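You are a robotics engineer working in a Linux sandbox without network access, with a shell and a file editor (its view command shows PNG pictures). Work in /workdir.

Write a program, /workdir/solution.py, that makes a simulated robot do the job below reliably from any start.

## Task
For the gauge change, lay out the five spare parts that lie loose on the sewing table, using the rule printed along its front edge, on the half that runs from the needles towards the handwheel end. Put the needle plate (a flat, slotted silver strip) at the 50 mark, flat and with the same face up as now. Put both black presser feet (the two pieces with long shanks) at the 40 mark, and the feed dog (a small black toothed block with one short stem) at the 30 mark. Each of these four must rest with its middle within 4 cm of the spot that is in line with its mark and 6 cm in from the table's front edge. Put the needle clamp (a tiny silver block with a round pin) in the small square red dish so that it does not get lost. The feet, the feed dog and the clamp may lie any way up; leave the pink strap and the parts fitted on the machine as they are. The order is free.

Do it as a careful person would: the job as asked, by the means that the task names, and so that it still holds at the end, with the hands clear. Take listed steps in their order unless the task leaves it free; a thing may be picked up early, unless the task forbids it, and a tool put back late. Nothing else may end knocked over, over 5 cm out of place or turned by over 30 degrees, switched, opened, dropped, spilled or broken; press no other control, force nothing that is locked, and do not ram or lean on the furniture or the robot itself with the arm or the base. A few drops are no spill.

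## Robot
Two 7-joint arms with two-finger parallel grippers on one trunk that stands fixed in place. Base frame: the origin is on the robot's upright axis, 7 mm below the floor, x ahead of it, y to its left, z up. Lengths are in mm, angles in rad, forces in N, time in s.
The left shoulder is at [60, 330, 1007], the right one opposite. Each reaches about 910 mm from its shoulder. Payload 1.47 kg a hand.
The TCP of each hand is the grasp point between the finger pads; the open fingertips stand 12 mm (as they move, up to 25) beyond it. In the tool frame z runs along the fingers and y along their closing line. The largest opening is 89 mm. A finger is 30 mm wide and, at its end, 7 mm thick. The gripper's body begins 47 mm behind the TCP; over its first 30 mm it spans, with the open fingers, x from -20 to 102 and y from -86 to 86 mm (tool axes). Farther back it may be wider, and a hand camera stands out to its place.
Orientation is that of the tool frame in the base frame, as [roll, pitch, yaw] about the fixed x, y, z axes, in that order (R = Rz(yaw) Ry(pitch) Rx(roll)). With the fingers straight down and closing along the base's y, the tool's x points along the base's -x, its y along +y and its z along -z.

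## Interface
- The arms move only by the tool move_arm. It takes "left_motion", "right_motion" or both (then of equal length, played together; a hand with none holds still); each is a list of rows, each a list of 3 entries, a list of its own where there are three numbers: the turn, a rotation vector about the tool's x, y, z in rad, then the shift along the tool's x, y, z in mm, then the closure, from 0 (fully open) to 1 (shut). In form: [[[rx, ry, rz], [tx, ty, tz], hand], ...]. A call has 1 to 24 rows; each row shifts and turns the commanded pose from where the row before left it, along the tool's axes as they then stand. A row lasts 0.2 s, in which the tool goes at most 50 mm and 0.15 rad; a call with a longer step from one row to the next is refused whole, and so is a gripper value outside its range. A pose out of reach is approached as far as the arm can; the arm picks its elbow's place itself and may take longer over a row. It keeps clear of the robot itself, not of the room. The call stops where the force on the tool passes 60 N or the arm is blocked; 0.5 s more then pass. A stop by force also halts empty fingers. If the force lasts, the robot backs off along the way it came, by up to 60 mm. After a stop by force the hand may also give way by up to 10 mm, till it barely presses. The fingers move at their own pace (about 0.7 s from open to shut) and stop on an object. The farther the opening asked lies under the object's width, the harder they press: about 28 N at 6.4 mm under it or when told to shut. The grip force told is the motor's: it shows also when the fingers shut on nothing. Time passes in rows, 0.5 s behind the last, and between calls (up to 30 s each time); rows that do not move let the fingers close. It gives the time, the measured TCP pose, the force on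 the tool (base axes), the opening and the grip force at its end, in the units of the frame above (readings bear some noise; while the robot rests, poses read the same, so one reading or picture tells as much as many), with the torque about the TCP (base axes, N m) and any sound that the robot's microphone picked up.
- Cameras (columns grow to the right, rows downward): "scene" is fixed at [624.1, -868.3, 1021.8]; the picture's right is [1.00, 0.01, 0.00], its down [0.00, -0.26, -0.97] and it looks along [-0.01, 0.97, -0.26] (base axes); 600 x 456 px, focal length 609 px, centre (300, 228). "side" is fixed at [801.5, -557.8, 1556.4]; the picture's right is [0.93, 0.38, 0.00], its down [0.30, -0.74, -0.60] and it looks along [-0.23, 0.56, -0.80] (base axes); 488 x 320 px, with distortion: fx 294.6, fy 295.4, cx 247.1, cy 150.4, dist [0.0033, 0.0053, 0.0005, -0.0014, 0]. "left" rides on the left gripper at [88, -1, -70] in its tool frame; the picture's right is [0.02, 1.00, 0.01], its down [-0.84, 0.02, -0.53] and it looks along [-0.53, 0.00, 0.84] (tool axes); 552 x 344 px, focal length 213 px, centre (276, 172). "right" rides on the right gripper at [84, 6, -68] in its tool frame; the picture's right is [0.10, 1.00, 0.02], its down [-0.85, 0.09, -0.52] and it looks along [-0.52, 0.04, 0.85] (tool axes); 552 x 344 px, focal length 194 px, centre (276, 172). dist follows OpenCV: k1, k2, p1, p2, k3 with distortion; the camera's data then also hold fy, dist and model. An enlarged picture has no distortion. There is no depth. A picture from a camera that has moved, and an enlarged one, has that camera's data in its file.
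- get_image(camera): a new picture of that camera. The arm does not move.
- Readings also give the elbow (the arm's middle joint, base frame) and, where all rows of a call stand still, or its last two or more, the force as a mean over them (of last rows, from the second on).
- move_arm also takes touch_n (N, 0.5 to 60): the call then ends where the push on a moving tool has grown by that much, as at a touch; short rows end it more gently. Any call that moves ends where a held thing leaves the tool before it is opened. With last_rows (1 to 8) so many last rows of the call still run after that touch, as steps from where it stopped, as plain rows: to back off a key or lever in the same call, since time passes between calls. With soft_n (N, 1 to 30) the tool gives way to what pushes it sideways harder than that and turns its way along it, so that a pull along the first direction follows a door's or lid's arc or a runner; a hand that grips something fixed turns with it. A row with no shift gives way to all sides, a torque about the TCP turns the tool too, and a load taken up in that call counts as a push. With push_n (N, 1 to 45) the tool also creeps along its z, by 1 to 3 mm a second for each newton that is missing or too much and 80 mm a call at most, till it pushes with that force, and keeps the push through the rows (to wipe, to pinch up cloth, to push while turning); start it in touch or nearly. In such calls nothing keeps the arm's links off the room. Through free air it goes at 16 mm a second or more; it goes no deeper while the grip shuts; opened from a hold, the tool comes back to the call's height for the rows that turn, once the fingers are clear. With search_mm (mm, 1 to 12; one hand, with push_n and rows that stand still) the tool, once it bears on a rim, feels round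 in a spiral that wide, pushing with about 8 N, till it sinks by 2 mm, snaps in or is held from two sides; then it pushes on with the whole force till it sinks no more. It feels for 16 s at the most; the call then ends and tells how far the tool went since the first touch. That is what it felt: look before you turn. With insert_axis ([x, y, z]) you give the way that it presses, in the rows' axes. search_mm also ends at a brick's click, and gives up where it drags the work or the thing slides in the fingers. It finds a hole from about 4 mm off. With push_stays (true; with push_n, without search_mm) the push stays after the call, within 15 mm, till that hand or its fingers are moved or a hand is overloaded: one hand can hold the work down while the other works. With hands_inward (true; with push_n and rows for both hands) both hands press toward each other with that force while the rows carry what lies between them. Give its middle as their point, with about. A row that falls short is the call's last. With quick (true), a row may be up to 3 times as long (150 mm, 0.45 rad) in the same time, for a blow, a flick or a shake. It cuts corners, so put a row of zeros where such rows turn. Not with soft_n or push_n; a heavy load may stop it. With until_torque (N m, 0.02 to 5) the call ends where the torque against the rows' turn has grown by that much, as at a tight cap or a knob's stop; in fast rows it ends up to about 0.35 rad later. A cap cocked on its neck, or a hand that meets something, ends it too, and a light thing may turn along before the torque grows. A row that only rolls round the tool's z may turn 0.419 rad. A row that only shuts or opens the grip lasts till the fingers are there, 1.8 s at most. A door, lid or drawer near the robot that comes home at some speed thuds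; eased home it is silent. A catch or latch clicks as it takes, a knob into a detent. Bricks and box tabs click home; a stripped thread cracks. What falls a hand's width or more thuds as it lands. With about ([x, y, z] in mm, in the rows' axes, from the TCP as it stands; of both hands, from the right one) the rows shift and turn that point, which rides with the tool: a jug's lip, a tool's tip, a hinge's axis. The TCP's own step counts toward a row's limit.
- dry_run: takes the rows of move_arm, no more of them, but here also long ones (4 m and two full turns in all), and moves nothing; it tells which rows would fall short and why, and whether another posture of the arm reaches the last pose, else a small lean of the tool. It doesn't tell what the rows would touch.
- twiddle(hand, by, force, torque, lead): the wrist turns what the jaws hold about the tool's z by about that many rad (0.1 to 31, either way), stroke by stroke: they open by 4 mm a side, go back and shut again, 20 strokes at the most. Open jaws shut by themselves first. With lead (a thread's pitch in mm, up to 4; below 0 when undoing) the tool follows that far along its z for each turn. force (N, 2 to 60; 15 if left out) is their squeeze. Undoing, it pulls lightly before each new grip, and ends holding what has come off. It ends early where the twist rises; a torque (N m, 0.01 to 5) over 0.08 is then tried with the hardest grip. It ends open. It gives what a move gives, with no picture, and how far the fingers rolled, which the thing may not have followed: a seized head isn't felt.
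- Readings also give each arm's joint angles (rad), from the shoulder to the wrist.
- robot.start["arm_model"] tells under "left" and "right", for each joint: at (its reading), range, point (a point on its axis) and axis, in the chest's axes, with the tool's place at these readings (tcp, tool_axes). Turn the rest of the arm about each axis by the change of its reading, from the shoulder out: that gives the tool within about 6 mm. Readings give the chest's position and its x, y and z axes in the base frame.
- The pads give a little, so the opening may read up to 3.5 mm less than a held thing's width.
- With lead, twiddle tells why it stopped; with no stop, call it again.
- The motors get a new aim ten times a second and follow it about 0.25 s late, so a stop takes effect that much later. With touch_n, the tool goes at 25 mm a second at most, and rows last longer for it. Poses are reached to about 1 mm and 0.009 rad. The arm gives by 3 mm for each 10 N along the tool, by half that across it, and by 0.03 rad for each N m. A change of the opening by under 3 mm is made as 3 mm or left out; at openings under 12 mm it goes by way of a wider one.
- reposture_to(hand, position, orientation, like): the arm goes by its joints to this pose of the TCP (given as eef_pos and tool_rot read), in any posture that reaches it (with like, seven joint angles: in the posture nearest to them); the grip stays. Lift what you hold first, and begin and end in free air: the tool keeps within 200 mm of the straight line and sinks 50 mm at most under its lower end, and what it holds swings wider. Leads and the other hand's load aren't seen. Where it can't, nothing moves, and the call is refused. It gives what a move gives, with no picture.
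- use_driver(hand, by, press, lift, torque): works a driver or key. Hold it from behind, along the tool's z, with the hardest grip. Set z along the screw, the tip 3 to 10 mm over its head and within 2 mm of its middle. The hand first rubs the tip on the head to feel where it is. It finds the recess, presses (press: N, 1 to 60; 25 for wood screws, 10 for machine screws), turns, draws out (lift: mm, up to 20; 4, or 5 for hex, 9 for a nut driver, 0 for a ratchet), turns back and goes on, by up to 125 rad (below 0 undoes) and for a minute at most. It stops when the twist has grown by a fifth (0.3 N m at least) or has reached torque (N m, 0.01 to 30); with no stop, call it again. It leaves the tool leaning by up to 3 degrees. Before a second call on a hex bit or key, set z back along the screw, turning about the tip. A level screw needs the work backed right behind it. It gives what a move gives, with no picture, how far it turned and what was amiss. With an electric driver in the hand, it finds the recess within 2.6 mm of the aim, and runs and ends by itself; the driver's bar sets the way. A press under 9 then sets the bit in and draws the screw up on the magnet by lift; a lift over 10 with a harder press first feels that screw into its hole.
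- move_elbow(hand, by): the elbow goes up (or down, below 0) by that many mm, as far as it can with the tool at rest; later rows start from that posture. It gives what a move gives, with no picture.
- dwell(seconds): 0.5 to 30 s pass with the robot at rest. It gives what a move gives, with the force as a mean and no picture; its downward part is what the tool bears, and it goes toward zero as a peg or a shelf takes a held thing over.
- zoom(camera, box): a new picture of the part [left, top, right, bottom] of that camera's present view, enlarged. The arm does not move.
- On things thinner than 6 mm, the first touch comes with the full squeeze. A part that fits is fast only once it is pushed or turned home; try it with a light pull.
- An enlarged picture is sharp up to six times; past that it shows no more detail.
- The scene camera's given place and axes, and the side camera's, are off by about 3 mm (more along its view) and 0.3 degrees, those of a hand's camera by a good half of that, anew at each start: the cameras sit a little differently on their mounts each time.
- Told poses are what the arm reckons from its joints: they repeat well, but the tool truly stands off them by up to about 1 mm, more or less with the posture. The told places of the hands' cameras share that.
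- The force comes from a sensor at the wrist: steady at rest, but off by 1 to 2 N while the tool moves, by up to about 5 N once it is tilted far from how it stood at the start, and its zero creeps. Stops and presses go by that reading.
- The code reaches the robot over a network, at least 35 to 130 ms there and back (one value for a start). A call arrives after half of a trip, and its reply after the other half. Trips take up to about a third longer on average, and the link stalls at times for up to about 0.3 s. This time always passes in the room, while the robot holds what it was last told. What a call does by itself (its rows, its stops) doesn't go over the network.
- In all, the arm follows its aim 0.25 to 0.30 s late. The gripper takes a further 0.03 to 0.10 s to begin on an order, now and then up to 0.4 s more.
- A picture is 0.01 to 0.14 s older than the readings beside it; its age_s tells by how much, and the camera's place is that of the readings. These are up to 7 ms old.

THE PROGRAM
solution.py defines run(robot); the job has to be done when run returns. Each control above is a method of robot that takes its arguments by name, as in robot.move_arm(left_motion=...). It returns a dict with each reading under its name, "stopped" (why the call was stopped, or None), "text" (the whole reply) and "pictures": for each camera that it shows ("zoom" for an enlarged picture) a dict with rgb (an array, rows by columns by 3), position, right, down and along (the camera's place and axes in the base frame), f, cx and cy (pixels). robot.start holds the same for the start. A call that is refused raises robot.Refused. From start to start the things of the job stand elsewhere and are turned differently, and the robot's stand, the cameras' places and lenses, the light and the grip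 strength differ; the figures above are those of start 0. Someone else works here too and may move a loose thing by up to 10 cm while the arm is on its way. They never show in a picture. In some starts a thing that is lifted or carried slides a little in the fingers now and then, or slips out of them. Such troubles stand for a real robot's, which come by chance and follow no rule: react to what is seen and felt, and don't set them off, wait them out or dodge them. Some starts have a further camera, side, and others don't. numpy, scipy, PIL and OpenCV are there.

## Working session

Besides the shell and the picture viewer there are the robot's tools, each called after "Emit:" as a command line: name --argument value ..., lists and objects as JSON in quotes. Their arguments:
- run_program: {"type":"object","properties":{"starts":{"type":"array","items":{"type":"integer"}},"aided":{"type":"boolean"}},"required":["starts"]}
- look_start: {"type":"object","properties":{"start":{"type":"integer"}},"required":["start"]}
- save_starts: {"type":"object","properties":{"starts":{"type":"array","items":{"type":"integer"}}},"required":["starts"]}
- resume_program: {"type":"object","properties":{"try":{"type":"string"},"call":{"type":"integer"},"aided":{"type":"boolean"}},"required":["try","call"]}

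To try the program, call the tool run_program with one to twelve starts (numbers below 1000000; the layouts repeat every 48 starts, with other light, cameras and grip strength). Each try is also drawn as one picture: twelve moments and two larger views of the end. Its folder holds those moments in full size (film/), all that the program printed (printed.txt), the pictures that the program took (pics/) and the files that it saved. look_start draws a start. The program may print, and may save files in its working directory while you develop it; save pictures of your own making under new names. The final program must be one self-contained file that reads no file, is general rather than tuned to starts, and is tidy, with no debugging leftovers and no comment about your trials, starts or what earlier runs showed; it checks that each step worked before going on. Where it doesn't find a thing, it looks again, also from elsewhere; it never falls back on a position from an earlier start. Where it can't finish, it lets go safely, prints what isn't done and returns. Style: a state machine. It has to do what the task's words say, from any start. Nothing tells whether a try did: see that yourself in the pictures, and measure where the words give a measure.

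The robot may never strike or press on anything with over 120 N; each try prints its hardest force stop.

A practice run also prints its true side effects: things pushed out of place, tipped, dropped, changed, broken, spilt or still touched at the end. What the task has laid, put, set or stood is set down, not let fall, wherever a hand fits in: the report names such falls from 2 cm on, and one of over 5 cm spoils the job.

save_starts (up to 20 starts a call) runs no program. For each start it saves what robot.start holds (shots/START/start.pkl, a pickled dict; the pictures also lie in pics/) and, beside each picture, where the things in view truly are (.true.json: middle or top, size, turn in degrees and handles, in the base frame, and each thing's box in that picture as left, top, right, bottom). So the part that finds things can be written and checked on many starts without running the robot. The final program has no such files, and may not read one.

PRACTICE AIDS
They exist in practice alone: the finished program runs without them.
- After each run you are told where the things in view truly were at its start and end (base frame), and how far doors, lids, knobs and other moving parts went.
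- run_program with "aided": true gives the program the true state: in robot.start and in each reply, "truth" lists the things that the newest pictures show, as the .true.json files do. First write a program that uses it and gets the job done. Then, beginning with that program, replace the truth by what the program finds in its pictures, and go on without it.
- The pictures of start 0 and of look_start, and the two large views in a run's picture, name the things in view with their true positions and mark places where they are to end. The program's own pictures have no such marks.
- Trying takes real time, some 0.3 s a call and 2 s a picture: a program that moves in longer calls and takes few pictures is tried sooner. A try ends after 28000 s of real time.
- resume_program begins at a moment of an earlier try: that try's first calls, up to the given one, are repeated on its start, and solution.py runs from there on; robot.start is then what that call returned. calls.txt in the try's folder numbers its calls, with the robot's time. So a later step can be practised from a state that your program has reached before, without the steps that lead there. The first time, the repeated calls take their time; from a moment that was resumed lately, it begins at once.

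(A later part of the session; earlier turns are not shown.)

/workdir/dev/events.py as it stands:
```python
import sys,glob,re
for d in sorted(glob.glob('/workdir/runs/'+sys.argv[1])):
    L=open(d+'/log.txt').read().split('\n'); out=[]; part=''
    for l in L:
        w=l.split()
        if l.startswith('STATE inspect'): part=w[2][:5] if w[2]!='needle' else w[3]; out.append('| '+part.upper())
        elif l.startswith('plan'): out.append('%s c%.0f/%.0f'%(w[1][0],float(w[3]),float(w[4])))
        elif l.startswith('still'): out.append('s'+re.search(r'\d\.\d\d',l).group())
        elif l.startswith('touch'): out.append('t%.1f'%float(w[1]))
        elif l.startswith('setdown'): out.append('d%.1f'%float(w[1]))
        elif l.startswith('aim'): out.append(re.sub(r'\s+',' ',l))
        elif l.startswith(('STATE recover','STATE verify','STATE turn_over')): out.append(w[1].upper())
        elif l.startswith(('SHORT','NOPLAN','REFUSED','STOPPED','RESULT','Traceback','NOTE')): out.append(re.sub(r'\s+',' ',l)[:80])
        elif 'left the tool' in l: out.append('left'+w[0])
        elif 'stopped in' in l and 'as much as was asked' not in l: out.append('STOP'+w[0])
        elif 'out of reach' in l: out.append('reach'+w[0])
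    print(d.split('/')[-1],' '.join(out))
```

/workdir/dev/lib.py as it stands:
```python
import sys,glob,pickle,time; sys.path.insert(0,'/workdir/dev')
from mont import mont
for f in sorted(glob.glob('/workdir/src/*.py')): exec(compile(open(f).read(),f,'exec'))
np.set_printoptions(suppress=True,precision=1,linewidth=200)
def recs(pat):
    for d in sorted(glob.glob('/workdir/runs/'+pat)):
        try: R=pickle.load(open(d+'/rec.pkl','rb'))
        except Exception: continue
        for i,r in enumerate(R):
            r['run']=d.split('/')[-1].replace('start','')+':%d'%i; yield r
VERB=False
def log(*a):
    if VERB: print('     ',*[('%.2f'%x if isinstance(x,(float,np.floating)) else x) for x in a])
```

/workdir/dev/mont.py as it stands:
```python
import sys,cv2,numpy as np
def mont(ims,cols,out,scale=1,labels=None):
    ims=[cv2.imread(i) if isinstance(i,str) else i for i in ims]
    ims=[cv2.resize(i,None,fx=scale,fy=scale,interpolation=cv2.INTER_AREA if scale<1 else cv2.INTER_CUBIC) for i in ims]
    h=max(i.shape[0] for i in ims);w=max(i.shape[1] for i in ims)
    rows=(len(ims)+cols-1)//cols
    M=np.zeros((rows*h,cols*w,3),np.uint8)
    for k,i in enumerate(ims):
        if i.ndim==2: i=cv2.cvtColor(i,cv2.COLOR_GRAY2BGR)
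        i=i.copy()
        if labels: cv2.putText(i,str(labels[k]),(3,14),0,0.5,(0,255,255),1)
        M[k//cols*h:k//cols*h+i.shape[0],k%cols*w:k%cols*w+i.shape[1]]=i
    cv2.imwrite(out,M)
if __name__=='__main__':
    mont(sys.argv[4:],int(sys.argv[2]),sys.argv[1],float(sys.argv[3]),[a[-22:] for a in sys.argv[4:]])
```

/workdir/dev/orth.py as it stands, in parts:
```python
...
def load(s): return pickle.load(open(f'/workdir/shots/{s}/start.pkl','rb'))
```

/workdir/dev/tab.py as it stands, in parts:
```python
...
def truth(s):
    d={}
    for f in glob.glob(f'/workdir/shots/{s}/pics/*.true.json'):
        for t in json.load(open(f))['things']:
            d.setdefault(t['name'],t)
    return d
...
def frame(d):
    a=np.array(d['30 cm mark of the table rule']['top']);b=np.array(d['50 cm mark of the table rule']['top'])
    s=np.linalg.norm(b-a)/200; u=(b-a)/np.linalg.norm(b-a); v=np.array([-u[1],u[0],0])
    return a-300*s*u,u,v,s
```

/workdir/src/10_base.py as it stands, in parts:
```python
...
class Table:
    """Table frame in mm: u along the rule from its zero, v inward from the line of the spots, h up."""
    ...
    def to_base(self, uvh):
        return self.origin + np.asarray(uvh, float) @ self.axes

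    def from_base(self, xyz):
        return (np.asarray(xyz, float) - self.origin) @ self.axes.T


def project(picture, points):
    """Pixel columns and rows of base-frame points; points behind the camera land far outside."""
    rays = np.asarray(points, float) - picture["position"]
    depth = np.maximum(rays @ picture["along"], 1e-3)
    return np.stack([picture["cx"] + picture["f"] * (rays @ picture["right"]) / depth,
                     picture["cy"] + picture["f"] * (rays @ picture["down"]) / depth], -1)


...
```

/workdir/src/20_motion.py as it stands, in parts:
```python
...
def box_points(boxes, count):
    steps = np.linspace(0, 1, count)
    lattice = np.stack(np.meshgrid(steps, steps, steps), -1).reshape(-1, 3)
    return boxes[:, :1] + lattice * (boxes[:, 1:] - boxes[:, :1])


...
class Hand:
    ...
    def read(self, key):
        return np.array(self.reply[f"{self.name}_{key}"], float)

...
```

```bash
cd /workdir && sed -n 1,75p runs/012_start6/log.txt | cut -c1-260
```

```text
   #1 7s l 24  [433.6, 461.9, 939.4] F [0.1, 0.0, 0.1] g 88.80 0.00 j7 [ 0.2 -0.2 -0.5 -0.1] el 1302 
   #2 8s l 4  [429.8, 480.1, 935.9] F [-0.1, 0.0, 0.0] g 88.80 0.00 j7 [ 0.2 -0.2 -0.5  0.1] el 1303 
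reposture left [-0.4 -0.2  0.   2.3  0.   1.   0. ] [-0.4 -0.2  0.   2.3  0.   1.  -0. ] None
   #4 15s r 24  [434.6, -461.7, 939.0] F [0.2, -0.3, -0.2] g 88.80 0.00 j7 [ 0.6 -0.4 -0.9  0. ] el 1293 
   #5 16s r 4  [430.7, -479.9, 936.1] F [0.3, -0.1, 0.0] g 88.80 0.00 j7 [ 0.6 -0.3 -0.9  0.2] el 1294 
reposture right [-0.4 -0.2  0.   2.3  0.   1.   0. ] [-0.4 -0.2 -0.   2.3 -0.   1.   0. ] None
   #7 22s l 14  [631.6, 73.9, 814.6] F [-0.1, -0.1, -0.1] g 88.80 0.00 j7 [ 0.2  0.5  0.2 -0.3] el 1231 
  pic 0 read_rule left [139.5 -19.5] (170, 35) eye [139.3 -18.1 199.8]
   #9 25s l 14  [428.9, 479.9, 937.6] F [0.2, -0.2, -0.1] g 88.80 0.10 j7 [-0.4 -0.2 -0.   0. ] el 1305 
   #10 28s r 10  [626.6, -283.1, 825.5] F [0.2, 0.4, 0.1] g 88.80 0.10 j7 [-0.   0.4  0.1  1.2] el 1263 
  pic 1 read_rule right [511.6 -19.5] (170, 35) eye [511.  -19.7 200.1]
   #12 32s r 16  [620.5, -319.0, 820.3] F [0.2, 0.8, 0.1] g 88.80 0.10 j7 [-0.6  0.4  0.6 -0.5] el 1257 
  pic 2 read_rule right [418.6 -19.5] (170, 35) eye [419.1 -19.1 199.7]
   #14 36s r 14  [429.9, -480.3, 937.8] F [0.8, 0.1, 0.1] g 88.80 0.10 j7 [-1.  -0.2  0.5 -0.1] el 1302 
reposture right [-0.4 -0.2  0.   2.3  0.   1.   0. ] [-0.4 -0.2  0.   2.3  0.   1.  -0. ] None
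   #16 41s l 16  [605.3, -34.3, 823.4] F [0.0, 0.0, -0.1] g 88.80 0.10 j7 [0.4 0.6 0.2 1.3] el 1218 
  pic 3 read_rule left [139.5 -19.5] (170, 35) eye [140.4 -21.2 198.9]
   #18 44s l 10  [605.2, -48.2, 812.4] F [-0.2, 0.1, -0.2] g 88.80 0.00 j7 [0.2 0.7 0.4 0.5] el 1203 
  pic 4 read_rule left [232.6 -19.5] (170, 35) eye [232.  -18.8 200.1]
   #20 48s l 17  [431.6, 480.8, 936.9] F [-0.1, 0.0, -0.1] g 88.80 0.10 j7 [-0.7 -0.2  0.3 -0.1] el 1304 
   #21 51s r 11  [599.0, -387.5, 817.5] F [0.1, 0.5, 0.2] g 88.80 0.00 j7 [-0.2  0.3  0.1 -0.6] el 1271 
  pic 5 read_rule right [511.6 -19.5] (170, 35) eye [510.7 -19.4 200.7]
   #23 54s r 10  [606.4, -210.6, 820.3] F [0.4, 0.7, 0.2] g 88.80 0.00 j7 [ 0.4  0.3 -0.2  0.7] el 1266 
  pic 6 read_rule right [418.6 -19.5] (170, 35) eye [419.  -19.4 199.9]
rule [(200, 0), (400, 1), (500, 1), (400, 1), (500, 1), (600, 1), (100, 0), (200, 0), (300, 0), (100, 0), (200, 0), (300, 0), (400, 0), (400, 1), (500, 1), (600, 1), (300, 1), (400, 1), (500, 1)] [[-0.8 -0.6 -1.5]
 [ 0.3 -0.1  1.6]] 0.18 [683.2 159.  703.1] -1.66 0.9278
   #25 56s r 6  [627.7, -247.8, 819.8] F [0.4, 0.6, 0.2] g 88.80 0.20 j7 [ 0.2  0.4 -0.   0.2] el 1259 
  pic 7 look right [371.1  12. ] (140, 85) eye [415.5  13.7 208.4]
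   #27 57s r 5  [628.1, -154.1, 821.5] F [0.2, 0.8, -0.1] g 88.80 0.10 j7 [ 0.3  0.4 -0.   0.4] el 1251 
  pic 8 look right [371.1  12. ] (140, 85) eye [326.3  12.2 208.6]
scores plate 0.24 [255.6  54.4] 0.22 [295.2 -32.8]
metal []
scores clamp 0.31 [237.  39.] 0.31 [367.8 -19.4]
found {}
   #29 63s r 6  [630.5, -7.4, 822.8] F [0.4, 0.6, 0.1] g 88.80 0.00 j7 [ 0.5  0.6 -0.   0.6] el 1222 
  pic 9 look right [139.2  12. ] (140, 85) eye [183.9  12.9 208. ]
   #31 65s r 5  [631.4, 85.1, 825.7] F [0.6, 1.0, -0.4] g 88.80 0.00 j7 [ 0.6  0.7 -0.   0.7] el 1187 
  pic 10 look right [139.2  12. ] (140, 85) eye [ 93.9  12.5 209. ]
black [74.5 12.7] [43.8 24.6] 771.33 507.50
black [137.9  29.7] [58.5 29.6] 1245.27 947.50
scores plate 0.90 [203.2  28.4] 0.75 [202.9  28.3]
metal []
scores clamp 0.53 [39.8 40.7] 0.45 [40.8 41.2]
found {'feed dog': [74.0, 13.0], 'outer pr': [138.0, 30.0], 'needle p': [203.0, 28.0], 'needle c': [40.0, 41.0]}
   #33 70s r 4  [646.8, 19.3, 813.9] F [0.6, 0.7, -0.1] g 88.80 0.00 j7 [ 0.5  0.7 -0.   0.6] el 1199 
  pic 11 look right [203.1  28.3] (80, 58) eye [157.6  29.  198.1]
   #35 72s r 5  [626.1, -73.1, 812.0] F [0.2, 0.6, -0.3] g 88.80 0.00 j7 [ 0.5  0.5 -0.   0.5] el 1236 
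  pic 12 look right [203.1  28.3] (80, 58) eye [247.5   8.9 198.9]
scores plate 0.88 [202.9  28.1] 0.78 [203.   28.4]
metal []
scores clamp 0.34 [277.9 -19.1] 0.32 [188.9 -19.5]
found {'needle p': [203.0, 28.0]}
plan right cost 4.26 4.26 turn 90.00 yaw 291.59 291.59 lean [ 1.5 -3.7] [ 1.5 -3.7] w 19.48 23.48 to [463.9   0. ] lift 8.00
     TRUE ghths needle plate [202.  28.   1.] -> [295.  -7.   1.] yaw 24.00 tilt 0
   #37 78s r 19  [705.4, -43.9, 771.2] F [0.3, 0.1, -0.2] g 23.70 0.00 j7 [ 0.3  1.1  0.3 -1.4] el 1083 
  pic 13 approach right [202.9  28.2] (45, 45) eye [118.5  -4.5 128.2]
still needle plate 0.00 [-44.7 -45.1] -2.86
   #39 83s r 17  [651.3, -10.2, 810.6] F [0.2, 0.8, -0.3] g 88.80 0.10 j7 [0.4 0.7 0.1 0.3] el 1205 
  pic 14 look right [202.9  28.2] (80, 58) eye [157.8  30.  198.6]
   #41 84s r 5  [629.5, -101.6, 809.6] F [0.3, 0.6, 0.1] g 88.80 0.00 j7 [0.3 0.5 0.1 0.1] el 1238 
  pic 15 look right [202.9  28.2] (80, 58) eye [246.9   8.7 198.4]
scores plate 0.26 [158.8  20.5] 0.22 [178.3  52.8]
metal []
scores clamp 0.32 [188.8 -19.7] 0.32 [186.6 -19.1]
found {}
   #43 88s r 3  [629.7, -102.8, 829.3] F [0.1, 0.5, -0.2] g 88.80 0.00 j7 [0.3 0.5 0.1 0.1] el 1245 
  pic 16 look right [202.9  28.2] (160, 110) eye [247.5   9.1 218.1]
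   #45 89s r 5  [651.1, -9.4, 829.9] F [0.1, 0.8, 0.1] g 88.80 0.20 j7 [0.4 0.6 0.1 0.3] el 1214 
  pic 17 look right [202.9  28.2] (160, 110) eye [157.   29.3 218.2]
black [76.3 12.6] [43.6 25.2] 814.89 578.75
black [137.4  29.4] [58.9 27.5] 1355.92 979.50
scores plate 0.77 [295.6  -6.5] 0.48 [295.8  -6.5]
metal []
scores clamp 0.32 [47.7 40.5] 0.26 [185.8 -19.6]
found {'feed dog': [76.0, 13.0], 'outer pr': [137.0, 29.0], 'needle p': [296.0, -7.0]}
```

```bash
cd /workdir && python3 dev/events.py '01[01]*'; grep -h NOTE runs/012_start8/log.txt | head -30
```

```text
010_start0 | PLATE r c1/1 s0.71 t0.2 d0.2 | OUTER r c1/1 s1.08 t0.7 d2.0 | INNER r c1/1 s0.57 t0.4 d1.0 | FEED r c1/1 s1.04 t0.8 d2.4 | CLAMP l c9/9 s0.53 t1.5 aim [-1.4 1.1] d0.9 VERIFY RESULT OK plate 5 outer 31 inner 23 dog 5 clamp 0 calls 154
010_start2 | PLATE r c0/0 s0.62 t0.2 d0.4 | OUTER r c1/1 s1.03 t0.7 d2.1 | INNER r c0/0 s0.94 t0.5 d1.2 | FEED r c0/0 s0.95 t0.1 left#101 left#103 d7.0 | CLAMP l c6/6 s0.50 t1.9 aim [-3.4 1.9] d1.7 VERIFY RESULT OK plate 5 outer 33 inner 23 dog 13 clamp 1 calls 159
010_start3 | PLATE r c0/0 s0.90 t-0.6 d-0.7 | OUTER r c1/1 s0.99 t-0.3 d1.3 | INNER r c0/0 s0.90 t-0.7 d-0.2 | FEED r c0/0 s0.99 t-0.5 d0.8 | CLAMP l c12/12 reach#127 SHORT [-31.5 5. 2.3] -4.22 [-0.8 -0.8] reach#129 SHORT [-10. 3.2 0.8] -1.70 [-0.6 -1. ] reach#130 | CLAMP l c13/13 s0.47 reach#141 reach#142 reach#143 t9.8 | CLAMP l c14/14 reach#156 SHORT [-33.2 4.6 2.8] -7.79 [-0.6 -0.4] reach#157 SHORT [-16. 3.6 1.9] -4.28 [-0.5 -1.2] reach#158 | CLAMP l c17/17 s0.46 t-2.0 | CLAMP l c18/18 s0.48 reach#191 reach#192 reach#193 t11.5 | CLAMP l c18/18 s0.51 t1.9 | CLAMP l c19/19 s0.45 reach#231 reach#232 reach#233 t10.7 VERIFY reach#240 SHORT [11.4 62.8 -0.5] 0.39 [0.6 1.5] reach#241 SHORT [12.3 63.2 -0.5]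 0.33 [0.6 1.5] reach#242 reach#244 SHORT [ 15.8 163.1 2.6] 0.39 [-3.4 8.7] reach#245 SHORT [ 16.5 161.9 2.6] 0.40 [-3.6 8.7] reach#246 RESULT BAD plate 8 outer 34 inner 22 dog 9 clamp 245 calls 248
010_start4 | PLATE r c0/0 s0.71 t2.0 left#32 RECOVER | PLATE r c0/0 s0.73 t2.0 d2.0 | OUTER r c1/1 s1.01 t2.3 d4.1 | INNER r c0/0 s0.95 t2.0 d2.5 | FEED r c0/0 s1.06 t1.8 d4.5 | CLAMP l c4/4 s0.33 t3.3 aim [-4.2 11. ] l c4/4 aim [-0.4 -0.8] d3.0 VERIFY RESULT OK plate 4 outer 32 inner 23 dog 6 clamp 11 calls 175
011_start26 REFUSED reposture_to it found no way there; nothing moved SHORT [ 4. -1.6 -1.8] 0.04 [ 0.2 -0.2] | PLATE l c1/1 s0.76 t-2.1 d-2.1 | OUTER l c0/0 s0.86 t-1.5 d-0.1 | INNER l c0/0 s0.68 t-2.1 d-1.1 | FEED l c0/0 s0.98 t-2.0 d-0.7 | CLAMP l c4/4 s0.45 t-0.0 | CLAMP l c5/5 s0.44 t-0.8 aim [-1.2 7.2] d-0.2 VERIFY SHORT [3.1 1.4 0.5] 0.40 [0.3 0.3] RESULT OK plate 8 outer 15 inner 21 dog 1 clamp 6 calls 175
011_start3 REFUSED reposture_to it found no way there; nothing moved SHORT [-2.4 -0.8 2.9] 0.46 [-0.1 0. ] | PLATE r c0/0 s0.90 t-0.2 d-0.1 | OUTER r c1/1 s0.91 t0.1 d1.2 | INNER r c0/0 s0.95 t-0.4 d4.1 | FEED r c0/0 s1.02 t-0.4 d0.7 | CLAMP REFUSED reposture_to it found no way there; nothing moved l c8/8 s0.39 t1.1 aim [-0.9 2.2] d0.8 VERIFY REFUSED reposture_to it found no way there; nothing moved RESULT OK plate 1 outer 13 inner 25 dog 2 clamp 0 calls 148
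011_start5 | PLATE r c1/1 s0.77 t2.1 left#42 RECOVER | PLATE r c3/3 s0.82 t2.2 d2.6 | OUTER r c2/2 s1.20 t3.2 d3.7 | INNER r c1/1 s1.16 t3.2 d3.8 | FEED l c1/1 s1.12 t2.8 d3.5 | CLAMP l c5/5 s0.50 t3.3 aim [-0.5 2.5] d2.9 | OUTER VERIFY RESULT OK plate 2 outer 17 inner 27 dog 14 clamp 0 calls 213
011_start6 | PLATE r c6/6 s0.77 t-0.7 left#31 RECOVER | PLATE r c2/2 s0.83 t-1.0 left#46 RECOVER | PLATE | OUTER r c1/1 s1.01 t-0.5 left#62 d0.6 | INNER r c0/0 s0.86 t-1.0 d-0.2 | FEED l c1/1 s1.00 t-1.0 d0.2 | CLAMP l c7/7 s0.54 t-0.2 aim [-3.5 -0.1] d1.1 VERIFY RESULT OK plate 7 outer 16 inner 19 dog 11 clamp 4 calls 170
011_start7 | PLATE r c0/0 s0.79 t-0.8 d-0.7 | OUTER r c1/1 s1.01 t-0.0 d0.8 | INNER r c0/0 s0.80 t-0.5 d-0.1 | FEED l c1/1 s1.04 t-0.6 d0.5 | CLAMP l c5/5 s0.42 t0.9 aim [-2.3 2.3] d2.6 VERIFY RESULT OK plate 1 outer 17 inner 25 dog 11 clamp 7 calls 168
011_start8 SHORT [2.8 0.2 1.5] 0.42 [0.1 0.2] reach#9 SHORT [-0.2 27.2 -3.7] -10.33 [-1.6 1.4] reach#10 SHORT [ 0.4 27.3 -3.7] -10.46 [-1.7 1.4] reach#11 | PLATE r c0/0 s0.70 t0.7 left#36 RECOVER | PLATE r c0/0 s0.74 t0.7 d0.8 | OUTER r c1/1 s0.95 t1.5 d2.0 | INNER r c0/0 s0.94 t0.9 d3.6 | FEED r c0/0 s1.03 t0.7 d2.2 | CLAMP l c7/7 s0.44 t3.2 | CLAMP l c7/7 s0.40 t3.2 aim [-1.1 3.9] d2.7 VERIFY RESULT OK plate 1 outer 16 inner 26 dog 2 clamp 2 calls 190
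NOTE t0 p0.0 u2.2 h-0.7 g19.4 dz0.4 F18 CARRY 0
NOTE t4 p0.0 u2.2 h-0.4 g17.3 dz2.8 F0 LIFT 0
NOTE t8 p0.0 u2.2 h0.0 g19.4 dz0.4 F18 ok 0
NOTE t16 p0.0 u2.2 h0.2 g19.4 dz0.5 F18 ok 0
NOTE t0 p1.5 u2.2 h-0.7 g19.4 dz0.6 F19 CARRY 0
NOTE t4 p1.5 u2.2 h-0.3 g17.6 dz3.0 F0 LIFT 0
NOTE t8 p1.5 u2.2 h-0.3 g19.4 dz0.4 F16 CARRY 0
NOTE t16 p1.5 u2.2 h0.4 g19.4 dz0.4 F18 ok 0
NOTE t0 p0.0 u1.2 h-0.7 g19.4 dz0.4 F2 LIFT 0
NOTE t4 p0.0 u1.2 h-0.4 g19.4 dz0.7 F3 LIFT 0
NOTE t8 p0.0 u1.2 h-0.2 g19.4 dz0.3 F3 LIFT 0
NOTE t16 p0.0 u1.2 h0.5 g19.4 dz0.2 F3 LIFT 0
NOTE t0 p1.5 u1.2 h-0.7 g19.4 dz0.4 F12 ok 0
NOTE t4 p1.5 u1.2 h-0.4 g19.4 dz0.5 F8 ok 0
NOTE t8 p1.5 u1.2 h-0.4 g19.4 dz0.4 F13 ok 0
NOTE t16 p1.5 u1.2 h0.2 g19.4 dz0.4 F2 LIFT 0
NOTE t0 p0.0 u4.0 h-0.7 g19.4 dz0.4 F18 ok 0
NOTE t4 p0.0 u4.0 h-0.4 g16.6 dz2.8 F0 LIFT 0
NOTE t8 p0.0 u4.0 h-0.3 g19.4 dz0.5 F18 ok 0
NOTE t16 p0.0 u4.0 h0.3 g19.4 dz0.5 F19 ok 0
NOTE t0 p1.5 u4.0 h-0.7 g19.4 dz0.5 F19 CARRY 0
NOTE t4 p1.5 u4.0 h-0.4 g19.4 dz0.5 F18 ok 0
NOTE t8 p1.5 u4.0 h-0.2 g19.4 dz0.3 F18 ok 0
NOTE t16 p1.5 u4.0 h0.3 g19.4 dz0.3 F18 CARRY 0
```

```bash
cd /workdir && cat dev/tab.py | head -40; cat > /tmp/a.py <<'E'
exec(open('/workdir/dev/lib.py').read())
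R=list(recs('012_start6')); r=R[-1]; T=Table(*r['table'])
print(T.scale)
for n,t in r['truth'].items():
    k='centre' if 'centre' in t else 'top'
    if k in t: print('%-40s'%n,k,T.from_base(t[k])/T.scale, np.array(t.get('size',[0]))/T.scale, t.get('yaw'), [x for x in t if x not in('name','centre','top','size','yaw','tilt','box')])
E
python3 /tmp/a.py; ls runs/012_start6 runs/012_start6/film
```

```text
import json,glob,pickle,numpy as np
def truth(s):
    d={}
    for f in glob.glob(f'/workdir/shots/{s}/pics/*.true.json'):
        for t in json.load(open(f))['things']:
            d.setdefault(t['name'],t)
    return d
if __name__=='__main__':
  for s in range(3,14):
    d=truth(s)
    st=pickle.load(open(f'/workdir/shots/{s}/start.pkl','rb'))
    print('---',s,list(st['pictures']),st['left_eef_pos'],st['right_eef_pos'],st['pictures']['scene']['position'])
    for n,t in d.items():
        if 'three' in n or 'mark' in n or 'dish' in n:
            print('  ',n.replace('three eighths ','')[:14].ljust(14),t.get('centre',t.get('top')),t.get('size'),t.get('yaw'),t.get('tilt'),t.get('foot_top_z'))
def frame(d):
    a=np.array(d['30 cm mark of the table rule']['top']);b=np.array(d['50 cm mark of the table rule']['top'])
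    s=np.linalg.norm(b-a)/200; u=(b-a)/np.linalg.norm(b-a); v=np.array([-u[1],u[0],0])
    return a-300*s*u,u,v,s
0.9278226078487458
three eighths needle plate               centre [471.4  69.6   1. ] [20.5 64.7  3.2] 22.0 ['foot_top_z']
50 cm mark of the table rule             top [499.3  -0.8  -1.2] [72.2 84.1] -92.0 []
three eighths outer presser foot         centre [414.    3.2   7.4] [16.2 15.1 36.6] -81.0 ['foot_top_z']
40 cm mark of the table rule             top [399.   -1.5  -1.2] [72.2 84.1] -92.0 []
three eighths inner presser foot         centre [377.4  -0.    7.4] [12.9 22.6 36.6] 178.0 ['foot_top_z']
three eighths feed dog                   centre [288.1  -5.9   3.1] [11.9 45.3 23.7] -118.0 ['foot_top_z']
30 cm mark of the table rule             top [299.8  -1.2  -1.2] [72.2 84.1] -92.0 []
three eighths needle clamp               centre [-232.6  137.5    6.4] [18.3  6.5 22.6] 3.0 ['foot_top_z']
screw dish                               top [-233.6  136.4    3.1] [70.1 70.1] 76.0 []
bobbin winder lever                      centre [355.9 147.1 226.2] [0.] None ['handles', 'moves', 'axis', 'pivot', 'now', 'shut_open']
thread take-up link                      centre [ 24.8 110.5 187.4] [0.] None ['moves', 'axis', 'pivot', 'now', 'shut_open']
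left tension knob                        centre [-24.2  90.7 110.9] [0.] None ['handles', 'moves', 'axis', 'pivot', 'now', 'shut_open']
right tension knob                       centre [ 11.4  90.7 119.5] [0.] None ['handles', 'moves', 'axis', 'pivot', 'now', 'shut_open']
winder spindle                           centre [329.9 150.6 224.1] [0.] None ['moves', 'axis', 'pivot', 'now', 'shut_open']
handwheel                                centre [431.3 150.3 159.4] [0.] None ['handles', 'moves', 'axis', 'pivot', 'now', 'shut_open']
reverse lever                            centre [386.3 102.7  67.8] [0.] None ['handles', 'moves', 'axis', 'pivot', 'now', 'shut_open']
stitch length dial                       centre [293.   85.9  50.6] [0.] None ['handles', 'moves', 'axis', 'pivot', 'now', 'shut_open']
speed knob                               centre [559.8 144.4  23.6] [0.] None ['handles', 'moves', 'axis', 'pivot', 'now', 'shut_open']
three eighths presser foot sole          centre [416.9 -21.5  12.8] [0.] None ['moves', 'axis', 'pivot', 'now', 'shut_open']
power switch                             centre [624.3 149.5  38.7] [0.] None ['moves', 'axis', 'pivot', 'now', 'shut_open']
lamp key                                 centre [ 80.1 100.2 133.5] [0.] None ['moves', 'axis', 'now', 'shut_open']
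stitch key                               centre [ 59.7  99.6 133.5] [0.] None ['moves', 'axis', 'now', 'shut_open']
quarter inch needle clamp                centre [ -0.8 141.   66.7] [18.3  6.5 22.6] -92.0 ['foot_top_z']
right slide plate                        centre [ 53.9 149.1   2.1] [0.] None ['handles', 'moves', 'axis', 'now', 'shut_open']
three eighths left needle screw          centre [-223.8  133.5   10.7] [0.] None ['moves', 'axis', 'pivot', 'now', 'shut_open']
three eighths right needle screw         centre [-225.2  143.1   10.7] [0.] None ['moves', 'axis', 'pivot', 'now', 'shut_open']
denim strap                              centre [-25.9   0.1 -88.5] [0.] None ['corners', 'top_z', 'own_corners', 'lies_open']
presser foot lifter                      centre [-27.2 195.2 101.2] [0.] None ['handles', 'moves', 'axis', 'pivot', 'now', 'shut_open']
left slide plate                         centre [-61.5 150.    2.1] [0.] None ['handles', 'moves', 'axis', 'now', 'shut_open']
presser bar                              centre [ -1.4 159.3  67.8] [0.] None ['moves', 'axis', 'now', 'shut_open']
quarter inch inner presser foot          centre [ -1.1 148.6  24.7] [12.9 22.6 37.7] -92.0 ['foot_top_z']
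foot screwdriver                         centre [-452.   378.1    9.6] [152.   23.7  20.5] -14.0 ['foot_top_z']
stubby plate screwdriver                 centre [-118.4  328.5    9.6] [64.7 22.6 19.4] -105.0 ['foot_top_z']
runs/012_start6:
calls.txt
film
film.png
joints.pkl
log.txt
pics
printed.txt
rec.pkl
solution.py

runs/012_start6/film:
00_0s.png
01_28s.png
02_48s.png
03_79s.png
04_111s.png
05_134s.png
06_173s.png
07_214s.png
08_265s.png
09_332s.png
10_401s.png
11_487s.png
```

```bash
cd /workdir && python3 -c "
from PIL import Image
a=Image.open('runs/012_start6/film.png'); print(a.size)
w,h=a.size
a.crop((0,int(h*0.55),w,h)).save('/tmp/m.png')"; sed -n 76,130p runs/012_start6/log.txt | grep -v -E "scores|metal|black|  pic" | cut -c1-220
```

```text
(1280, 1000)
   #47 97s r 5  [614.2, -104.8, 809.8] F [-0.1, 0.6, -0.1] g 88.80 0.00 j7 [0.3 0.5 0.1 0.1] el 1246 
   #49 99s r 5  [613.2, -197.5, 809.5] F [0.0, 0.9, -0.5] g 88.80 0.10 j7 [ 0.1  0.4  0.1 -0. ] el 1258 
found {'needle p': [296.0, -7.0]}
plan right cost 0.78 0.78 turn 90.00 yaw 294.19 294.19 lean [ 1.6 -3.6] [ 1.6 -3.6] w 19.48 31.48 to [463.9   0. ] lift 8.00
   #51 104s r 17  [667.3, -135.0, 771.0] F [0.5, 0.3, 0.0] g 31.60 0.00 j7 [ 0.1  0.8  0.4 -1.4] el 1166 
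still needle plate 0.79 [-0.7  0. ] 0.10
   #53 108s r 21 {'touch_n': 2.5} [668.1, -134.6, 728.3] F [0.0, 0.1, 0.2] g 31.60 0.00 j7 [ 0.1  0.9  0.3 -1.4] el 1144 stopped in row 16 (right hand): the force on the tool changed by as much as was asked; the commande
touch -0.38 None
   #54 110s r 2  [667.3, -135.3, 729.1] F [0.2, 0.4, 2.2] g 19.20 18.10 j7 [ 0.1  0.9  0.3 -1.4] el 1146 
     TRUE ghths needle plate [295.  -7.   1.] -> [292.  -3.   1.] yaw 25.00 tilt 0
   #55 111s r 6  [667.5, -135.1, 735.7] F [-0.1, 0.4, -0.2] g 16.40 0.10 j7 [ 0.1  0.9  0.3 -1.4] el 1150 stopped in row 6 (right hand): the held thing left the tool; the commanded pose is now the measured one
   #56 113s r 6  [667.2, -135.1, 777.5] F [0.1, 0.4, -0.1] g 17.60 0.20 j7 [ 0.1  0.8  0.4 -1.4] el 1169 
   #57 118s r 22  [616.3, -141.1, 815.6] F [0.0, 0.8, -0.3] g 88.80 0.10 j7 [ 0.4  0.4 -0.1  0.7] el 1253 
   #59 120s r 5  [618.0, -46.7, 818.8] F [-0.2, 1.1, 0.0] g 88.80 0.10 j7 [ 0.6  0.5 -0.1  0.9] el 1236 
found {'needle p': [293.0, -2.0]}
plan right cost 1.60 1.60 turn 90.00 yaw 295.62 295.62 lean [ 1.7 -3.6] [ 1.7 -3.6] w 19.48 31.48 to [463.9   0. ] lift 8.00
   #61 127s r 22  [672.4, -132.2, 770.1] F [0.3, 0.4, -0.1] g 31.60 0.10 j7 [ 0.1  0.9  0.4 -1.4] el 1161 
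still needle plate 0.79 [-0.1 -0.2] 0.05
   #63 131s r 21 {'touch_n': 2.5} [672.6, -132.0, 728.5] F [0.0, 0.3, 0.1] g 31.60 0.00 j7 [ 0.1  0.9  0.4 -1.4] el 1140 stopped in row 15 (right hand): the force on the tool changed by as much as was asked; the commande
touch -0.18 -0.38
   #64 132s r 2  [673.0, -131.8, 729.0] F [0.1, 0.4, 2.0] g 19.20 17.70 j7 [ 0.1  0.9  0.4 -1.4] el 1140 
     TRUE ghths needle plate [292.  -2.   1.] -> [293.  -3.   8.] yaw 26.00 tilt 0
   #65 134s r 6  [671.9, -133.2, 736.5] F [-0.2, 0.4, -0.4] g 19.20 18.50 j7 [ 0.1  0.9  0.4 -1.4] el 1147 
     TRUE ghths needle plate [293.  -3.   8.] -> [463.  -1.   6.] yaw 26.00 tilt 4
   #66 138s r 15  [668.4, -303.3, 735.4] F [-0.2, 0.2, -0.3] g 19.20 27.60 j7 [-0.2  0.8  0.3 -1.7] el 1175 
     TRUE ghths needle plate [463.  -1.   6.] -> [437.  65.   1.] yaw 22.00 tilt 0
   #67 141s r 14 {'touch_n': 2.5} [669.5, -304.4, 728.9] F [0.0, 0.1, 1.5] g 17.60 0.20 j7 [-0.2  0.8  0.3 -1.7] el 1172 stopped in row 8 (right hand): the held thing left the tool; the commanded pose is now the measured
setdown -0.20
   #68 142s r 2  [669.4, -304.4, 728.8] F [0.1, 0.3, 0.3] g 26.70 0.10 j7 [-0.2  0.8  0.3 -1.7] el 1172 
   #69 144s r 6  [669.5, -303.5, 771.0] F [-0.3, 0.6, -0.3] g 26.70 0.00 j7 [-0.2  0.7  0.4 -1.7] el 1191 
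   #70 149s r 22  [619.3, -316.6, 812.0] F [-0.5, 0.9, 0.1] g 88.80 0.00 j7 [ 0.1  0.4 -0.1  0.4] el 1263 
   #72 150s r 5  [621.6, -221.6, 812.7] F [-0.1, 1.0, -0.1] g 88.80 0.00 j7 [ 0.3  0.4 -0.1  0.6] el 1258 
found {}
   #74 153s r 3  [621.4, -221.9, 833.5] F [-0.1, 0.8, -0.5] g 88.80 0.10 j7 [ 0.3  0.3 -0.1  0.6] el 1266 
   #76 155s r 5  [619.9, -315.9, 832.1] F [0.0, 1.1, -0.6] g 88.80 0.00 j7 [ 0.1  0.3 -0.1  0.4] el 1270 
```

View /tmp/m.png

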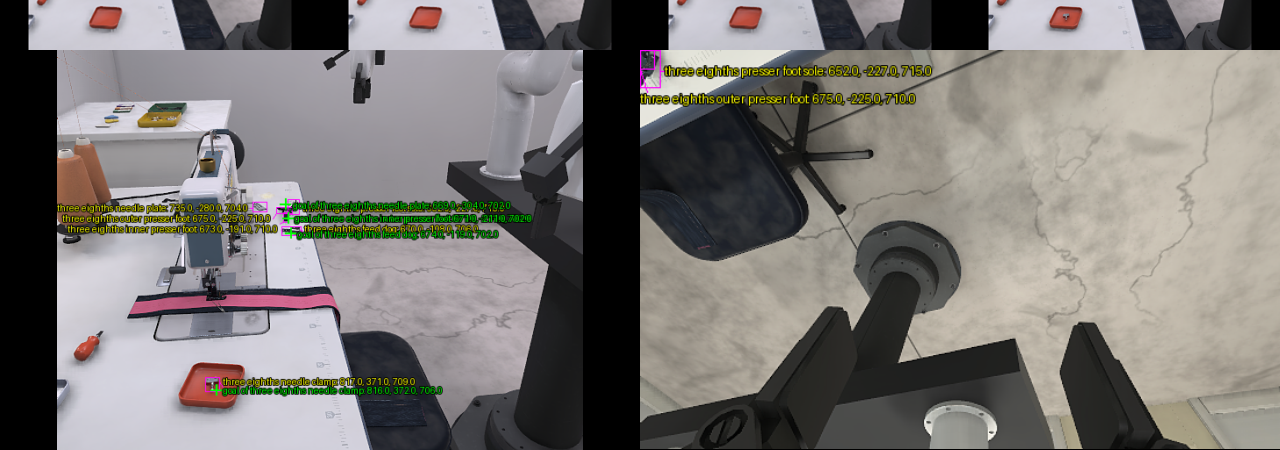

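```bash
cd /workdir && for d in runs/011_start{3,5,6,7,8,26} runs/010_start{0,2,4}; do echo $d; awk '/STATE grasp needle plate/{p=1} /STATE (choose|recover)/{p=0} p' $d/log.txt | grep -E "^   #|TRUE" | grep -v " g 88" | sed -E 's/j7 \[[^]]*\] el [0-9]+//' | cut -c1-140 | head -12; done
```

```text
runs/011_start3
   #30 66s r 21 {'touch_n': 2.5} [601.2, -58.0, 732.3] F [0.2, 0.2, 0.6] g 31.60 0.10  stopped in row 16 (right hand): the force on the tool
   #31 68s r 2  [601.3, -58.0, 732.7] F [-0.3, -0.1, 0.3] g 18.90 18.30  
     TRUE ghths needle plate [184. -31.   1.] -> [185. -32.   8.] yaw -156.00 tilt 1
   #32 70s r 6  [600.3, -58.3, 740.0] F [0.0, 0.1, -0.1] g 18.90 18.20  
     TRUE ghths needle plate [185. -32.   8.] -> [462.   1.   9.] yaw -156.00 tilt 0
   #33 75s r 22  [604.2, -337.1, 740.7] F [0.0, -0.1, 0.3] g 18.90 18.30  
     TRUE ghths needle plate [462.   1.   9.] -> [462.   1.   1.] yaw -155.00 tilt 0
   #34 77s r 14 {'touch_n': 2.5} [603.6, -337.4, 732.8] F [0.4, -0.1, 0.3] g 18.90 18.70  stopped in row 8 (right hand): the force on the to
   #35 78s r 2  [603.6, -337.4, 732.8] F [-0.2, -0.1, 0.3] g 26.00 0.00  
   #36 80s r 6  [603.0, -337.7, 774.7] F [-0.2, -0.2, 0.1] g 26.00 0.00  
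runs/011_start5
   #39 90s r 21 {'touch_n': 2.5} [688.9, 15.6, 738.4] F [-0.2, -0.2, 0.4] g 32.00 0.00  stopped in row 15 (right hand): the force on the too
   #40 92s r 10 {'touch_n': 2.5} [687.8, 15.7, 738.6] F [0.3, -0.1, 0.5] g 32.00 0.00  stopped in row 3 (right hand): the force on the tool 
   #41 93s r 2  [687.6, 15.9, 739.3] F [0.2, 0.1, 2.3] g 19.60 18.00  
     TRUE ghths needle plate [173. -37.   3.] -> [180. -21.   3.] yaw -137.00 tilt 0
   #42 95s r 6  [688.1, 15.7, 745.9] F [0.2, 0.2, -0.1] g 18.00 0.00  stopped in row 4 (right hand): the held thing left the tool; the comma
   #55 120s r 21 {'touch_n': 2.5} [707.2, 11.8, 732.2] F [0.6, -0.5, 0.6] g 74.00 0.20  stopped in row 15 (right hand): the force on the too
   #56 121s r 3  [707.1, 11.8, 735.3] F [0.3, -0.4, 0.0] g 74.00 0.10  
   #57 122s r 2  [707.1, 12.0, 735.8] F [0.3, -0.4, 0.0] g 61.20 17.20  
     TRUE ghths needle plate [180. -21.   3.] -> [180. -21.  10.] yaw -137.00 tilt 0
   #58 124s r 6  [707.2, 11.8, 743.0] F [0.4, -0.2, -0.5] g 61.20 17.70  
     TRUE ghths needle plate [180. -21.  10.] -> [475.   0.  10.] yaw -137.00 tilt 0
   #59 129s r 23  [763.3, -278.1, 742.8] F [0.5, -0.3, -0.2] g 61.20 17.20  
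runs/011_start6
   #28 67s r 21 {'touch_n': 2.5} [705.0, -42.4, 729.0] F [0.7, 0.1, 0.4] g 23.70 0.20  stopped in row 17 (right hand): the force on the tool
   #29 69s r 2  [705.0, -42.3, 729.2] F [0.4, 0.0, 0.0] g 19.20 17.70  
     TRUE ghths needle plate [201.  30.   0.] -> [202.  29.   7.] yaw 22.00 tilt 0
   #30 70s r 6  [704.1, -43.3, 736.6] F [0.4, 0.1, -0.3] g 19.20 18.00  
     TRUE ghths needle plate [202.  29.   7.] -> [264.  -1.   0.] yaw 22.00 tilt 0
   #31 73s r 24  [668.5, -129.4, 737.9] F [0.4, -0.2, 0.2] g 17.60 0.00  stopped in row 11 (right hand): the held thing left the tool; the c
   #43 96s r 21 {'touch_n': 2.5} [673.5, -104.5, 728.4] F [0.4, 0.2, 0.2] g 32.10 0.10  stopped in row 16 (right hand): the force on the too
   #44 97s r 2  [673.4, -104.5, 729.1] F [0.7, 0.1, 2.4] g 19.20 18.00  
     TRUE ghths needle plate [264.  -1.   0.] -> [265.  -1.   7.] yaw 22.00 tilt 1
   #45 99s r 6  [673.8, -105.2, 736.4] F [0.0, 0.3, -0.5] g 19.20 17.90  
     TRUE ghths needle plate [265.  -1.   7.] -> [466.  -6.   0.] yaw 24.00 tilt 0
   #46 103s r 17  [669.2, -303.6, 736.6] F [0.0, 0.1, 0.0] g 17.60 0.30  stopped in row 17 (right hand): the held thing left the tool; the c
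runs/011_start7
   #40 92s r 21 {'touch_n': 2.5} [640.4, -43.4, 845.8] F [-0.3, 0.1, 0.7] g 34.40 0.10  stopped in row 17 (right hand): the force on the too
   #41 94s r 2  [639.8, -43.9, 846.4] F [0.0, 0.0, 2.4] g 22.60 18.20  
     TRUE ghths needle plate [235.  -6.   1.] -> [235.  -5.   8.] yaw -163.00 tilt 1
   #42 96s r 6  [640.4, -43.9, 853.6] F [-0.3, 0.1, -0.4] g 22.60 18.70  
     TRUE ghths needle plate [235.  -5.   8.] -> [539.  -1.   9.] yaw -163.00 tilt 0
   #43 101s r 24  [675.4, -345.8, 854.3] F [-0.2, 0.1, -0.3] g 22.60 17.70  
     TRUE ghths needle plate [539.  -1.   9.] -> [539.   1.   1.] yaw -163.00 tilt 0
   #44 103s r 14 {'touch_n': 2.5} [677.0, -345.7, 846.5] F [-0.2, 0.0, 0.5] g 22.60 17.90  stopped in row 8 (right hand): the force on the t
   #45 104s r 2  [677.0, -345.7, 846.4] F [-0.3, 0.0, 0.0] g 29.60 0.10  
   #46 106s r 6  [677.2, -346.3, 888.8] F [-0.1, 0.0, -0.1] g 29.60 0.00  
runs/011_start8
   #33 73s r 21 {'touch_n': 2.5} [628.9, -106.7, 745.2] F [-0.3, 0.2, 0.2] g 32.40 0.10  stopped in row 15 (right hand): the force on the to
   #34 75s r 2  [628.0, -106.2, 745.7] F [0.2, -0.1, 2.1] g 19.40 18.20  
     TRUE ghths needle plate [220. -16.   2.] -> [221. -16.   9.] yaw 167.00 tilt 0
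   #35 76s r 6  [628.1, -106.9, 753.5] F [-0.4, 0.2, -0.2] g 19.40 17.80  
     TRUE ghths needle plate [221. -16.   9.] -> [434.  -2.   2.] yaw 164.00 tilt 0
   #36 80s r 21  [624.9, -346.3, 752.9] F [-0.3, 0.0, -0.1] g 17.60 0.10  stopped in row 18 (right hand): the held thing left the tool; the 
   #48 100s r 21 {'touch_n': 2.5} [627.8, -321.3, 745.2] F [0.0, 0.5, 0.2] g 32.00 0.10  stopped in row 15 (right hand): the force on the to
   #49 102s r 2  [628.0, -321.4, 745.6] F [-0.4, 0.2, 2.6] g 19.40 18.30  
     TRUE ghths needle plate [435.  -1.   2.] -> [436.  -2.   9.] yaw 164.00 tilt 1
   #50 104s r 6  [626.6, -321.7, 753.4] F [-0.2, 0.2, -0.5] g 19.40 18.70  
     TRUE ghths needle plate [436.  -2.   9.] -> [481.  -0.   9.] yaw 164.00 tilt 0
   #51 106s r 7  [625.5, -367.8, 753.5] F [-0.2, 0.5, -0.2] g 19.40 17.70  
runs/011_start26
   #31 78s l 21 {'touch_n': 2.5} [589.0, 411.0, 810.3] F [0.0, -0.1, 0.2] g 34.50 0.10  stopped in row 17 (left hand): the force on the tool
   #32 79s l 2  [588.5, 411.2, 811.1] F [0.2, -0.3, 2.0] g 21.50 18.30  
     TRUE ghths needle plate [237.  17.  -1.] -> [236.  18.   6.] yaw 22.00 tilt 0
   #33 81s l 6  [589.6, 411.9, 817.8] F [0.1, -0.1, -0.3] g 21.50 18.40  
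     TRUE ghths needle plate [236.  18.   6.] -> [513.   0.   7.] yaw 22.00 tilt 0
   #34 86s l 24  [747.9, 184.1, 818.5] F [-0.1, -0.2, -0.2] g 21.50 18.10  
   #35 87s l 1  [747.7, 184.1, 818.6] F [0.0, -0.2, -0.2] g 21.50 18.30  
     TRUE ghths needle plate [513.   0.   7.] -> [514.   1.  -1.] yaw 22.00 tilt 0
   #36 90s l 14 {'touch_n': 2.5} [748.3, 183.8, 810.8] F [0.2, 0.0, 0.4] g 21.50 18.30  stopped in row 9 (left hand): the force on the tool 
   #37 91s l 2  [748.3, 183.8, 810.8] F [0.0, 0.1, -0.1] g 28.80 0.00  
   #38 93s l 6  [748.2, 183.9, 852.9] F [-0.1, 0.2, -0.2] g 28.80 0.00  
runs/010_start0
   #27 63s r 21 {'touch_n': 2.5} [710.3, -91.2, 750.2] F [0.2, -0.1, 0.1] g 32.40 0.00 j7 -2.39 el 1112 stopped in row 15 (right hand): the 
   #28 64s r 2  [710.4, -91.3, 750.6] F [-0.3, -0.3, 2.7] g 19.20 17.90 j7 -2.40 el 1112 
     TRUE ghths needle plate [215.   8.   2.] -> [217.   9.   9.] yaw 80.00 tilt 0
   #29 66s r 6  [711.6, -92.9, 757.5] F [0.1, -0.2, -0.4] g 19.20 17.50 j7 -2.39 el 1113 
     TRUE ghths needle plate [217.   9.   9.] -> [471.   5.  10.] yaw 70.00 tilt 0
   #30 70s r 20  [694.2, -345.7, 759.3] F [0.3, 0.0, -0.4] g 19.20 18.20 j7 -2.57 el 1172 
     TRUE ghths needle plate [471.   5.  10.] -> [470.   4.   2.] yaw 70.00 tilt 0
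   #31 73s r 14 {'touch_n': 2.5} [693.8, -345.3, 750.7] F [0.4, -0.1, 0.5] g 19.20 17.60 j7 -2.56 el 1170 stopped in row 9 (right hand): the
   #32 74s r 2  [693.8, -345.3, 750.7] F [-0.1, -0.1, 0.3] g 26.40 0.10 j7 -2.56 el 1170 
   #33 76s r 6  [693.4, -345.8, 793.0] F [0.2, 0.0, 0.0] g 26.40 0.10 j7 -2.58 el 1188 
runs/010_start2
   #26 58s r 21 {'touch_n': 2.5} [618.3, -85.4, 749.4] F [-0.4, 0.2, 0.6] g 32.00 0.00 j7 -1.32 el 1170 stopped in row 16 (right hand): the 
   #27 60s r 2  [618.5, -85.5, 749.9] F [-0.8, 0.0, 2.3] g 19.60 18.70 j7 -1.32 el 1170 
     TRUE ghths needle plate [211. -40.   2.] -> [210. -41.   9.] yaw 171.00 tilt 0
   #28 61s r 6  [617.8, -85.2, 757.1] F [-0.2, 0.0, -0.4] g 19.60 18.40 j7 -1.31 el 1174 
     TRUE ghths needle plate [210. -41.   9.] -> [481.   5.  10.] yaw 171.00 tilt 0
   #29 66s r 22  [655.9, -356.0, 758.0] F [0.0, 0.1, -0.2] g 19.60 18.20 j7 -1.83 el 1175 
     TRUE ghths needle plate [481.   5.  10.] -> [480.   5.   2.] yaw 171.00 tilt 0
   #30 68s r 14 {'touch_n': 2.5} [655.4, -355.9, 750.1] F [0.0, 0.1, 0.3] g 19.60 18.10 j7 -1.86 el 1169 stopped in row 8 (right hand): the 
   #31 70s r 2  [655.4, -355.9, 750.1] F [-0.1, 0.2, 0.2] g 26.80 0.10 j7 -1.86 el 1169 
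   #32 72s r 6  [655.8, -354.9, 792.2] F [-0.1, 0.1, -0.2] g 26.80 0.10 j7 -1.84 el 1186 
runs/010_start4
   #27 64s r 21 {'touch_n': 2.5} [658.3, -113.3, 751.7] F [-0.2, -0.2, 0.5] g 32.00 0.20 j7 -2.06 el 1148 stopped in row 14 (right hand): th
   #28 65s r 10 {'touch_n': 2.5} [657.3, -112.3, 751.8] F [0.0, 0.0, 0.2] g 32.00 0.20 j7 -2.04 el 1150 stopped in row 3 (right hand): the f
   #29 71s r 2  [657.3, -112.3, 752.2] F [-0.1, -0.1, 1.2] g 19.60 3.90 j7 -2.04 el 1150 
   #30 72s r 2  [657.4, -112.2, 752.2] F [-0.4, -0.3, 2.6] g 19.60 21.50 j7 -2.04 el 1150 
     TRUE ghths needle plate [192. -12.   3.] -> [193. -12.  11.] yaw -116.00 tilt 0
   #31 74s r 6  [657.5, -113.3, 759.6] F [-0.2, 0.0, -0.6] g 19.60 21.60 j7 -2.05 el 1154 
     TRUE ghths needle plate [193. -12.  11.] -> [336.  -9.   3.] yaw -115.00 tilt 0
   #32 77s r 24  [652.2, -278.1, 760.8] F [0.0, 0.1, -0.3] g 14.40 0.00 j7 -2.30 el 1183 stopped in row 14 (right hand): the held thing left
   #44 103s r 20 {'touch_n': 2.5} [652.9, -257.4, 751.8] F [-0.1, -0.1, 0.2] g 32.40 0.00 j7 -2.27 el 1179 stopped in row 15 (right hand): t
   #45 108s r 2  [653.0, -257.5, 752.3] F [0.3, -0.2, 1.3] g 19.60 3.60 j7 -2.27 el 1179 
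   #46 110s r 2  [653.0, -257.3, 752.3] F [0.1, 0.0, 2.5] g 19.60 21.60 j7 -2.27 el 1179 
     TRUE ghths needle plate [336.  -9.   3.] -> [336. -10.  10.] yaw -115.00 tilt 0
```

```bash
cd /workdir && cat > /tmp/boxes.py <<'E'
exec(open('/workdir/dev/lib.py').read())
import tab
def draw(pic,T,B,k=1):
    im=cv2.resize(np.ascontiguousarray(pic['rgb']).astype(np.uint8),None,fx=k,fy=k,interpolation=cv2.INTER_CUBIC)
    for j,b in enumerate(box_points(B*T.scale,2)):
        P=T.to_base(b); 
        if ((P-pic['position'])@pic['along']).min()<20: continue
        p=project(pic,P)*k
        for a,c in itertools.combinations(range(8),2):
            if (np.abs(b[a]-b[c])>1e-6).sum()==1: cv2.line(im,tuple(p[a].astype(int).tolist()),tuple(p[c].astype(int).tolist()),[(255,0,0),(0,200,0),(0,0,255),(255,0,255),(255,160,0)][j%5],1)
    return im
if __name__=='__main__':
  for s in range(0,12):
    st=pickle.load(open(f'/workdir/shots/{s}/start.pkl','rb'))
    d=tab.truth(s)
    try: o,u,v,k=tab.frame(d)
    except Exception: continue
    T=Table(o,np.arctan2(v[1],v[0]),k)
    print(s,{n:(T.from_base(p['position'])/k).round().tolist() for n,p in st['pictures'].items() if n in('scene','side')})
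  for n in ('reverse lever','stitch length dial','handwheel','speed knob'):
    print(n,d[n])
    for h in d[n]['handles']: print(T.from_base(h if not isinstance(h,dict) else h.get('at',h.get('position')))/k)
E
python3 /tmp/boxes.py
```

```text
0 {'scene': [1058.0, -39.0, 316.0], 'side': [718.0, 131.0, 884.0]}
1 {'scene': [-873.0, 112.0, 308.0], 'side': [1099.0, 153.0, 900.0]}
2 {'scene': [-517.0, -636.0, 528.0], 'side': [908.0, -174.0, 680.0]}
3 {'scene': [-670.0, -564.0, 447.0], 'side': [-390.0, 215.0, 910.0]}
4 {'scene': [864.0, -655.0, 376.0], 'side': [-795.0, 226.0, 1179.0]}
5 {'scene': [926.0, -551.0, 356.0], 'side': [-655.0, -147.0, 640.0]}
6 {'scene': [-767.0, 60.0, 468.0], 'side': [708.0, 331.0, 829.0]}
7 {'scene': [-784.0, -424.0, 328.0], 'side': [812.0, 19.0, 694.0]}
8 {'scene': [957.0, 150.0, 511.0], 'side': [-464.0, 311.0, 815.0]}
9 {'scene': [987.0, -244.0, 540.0], 'side': [-749.0, -133.0, 736.0]}
10 {'scene': [1071.0, -121.0, 309.0], 'side': [-634.0, -28.0, 643.0]}
11 {'scene': [-786.0, -232.0, 330.0], 'side': [844.0, 298.0, 1097.0]}Traceback (most recent call last):
  File "/tmp/boxes.py", line 21, in <module>
    print(n,d[n])
            ~^^^
KeyError: 'reverse lever'
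```

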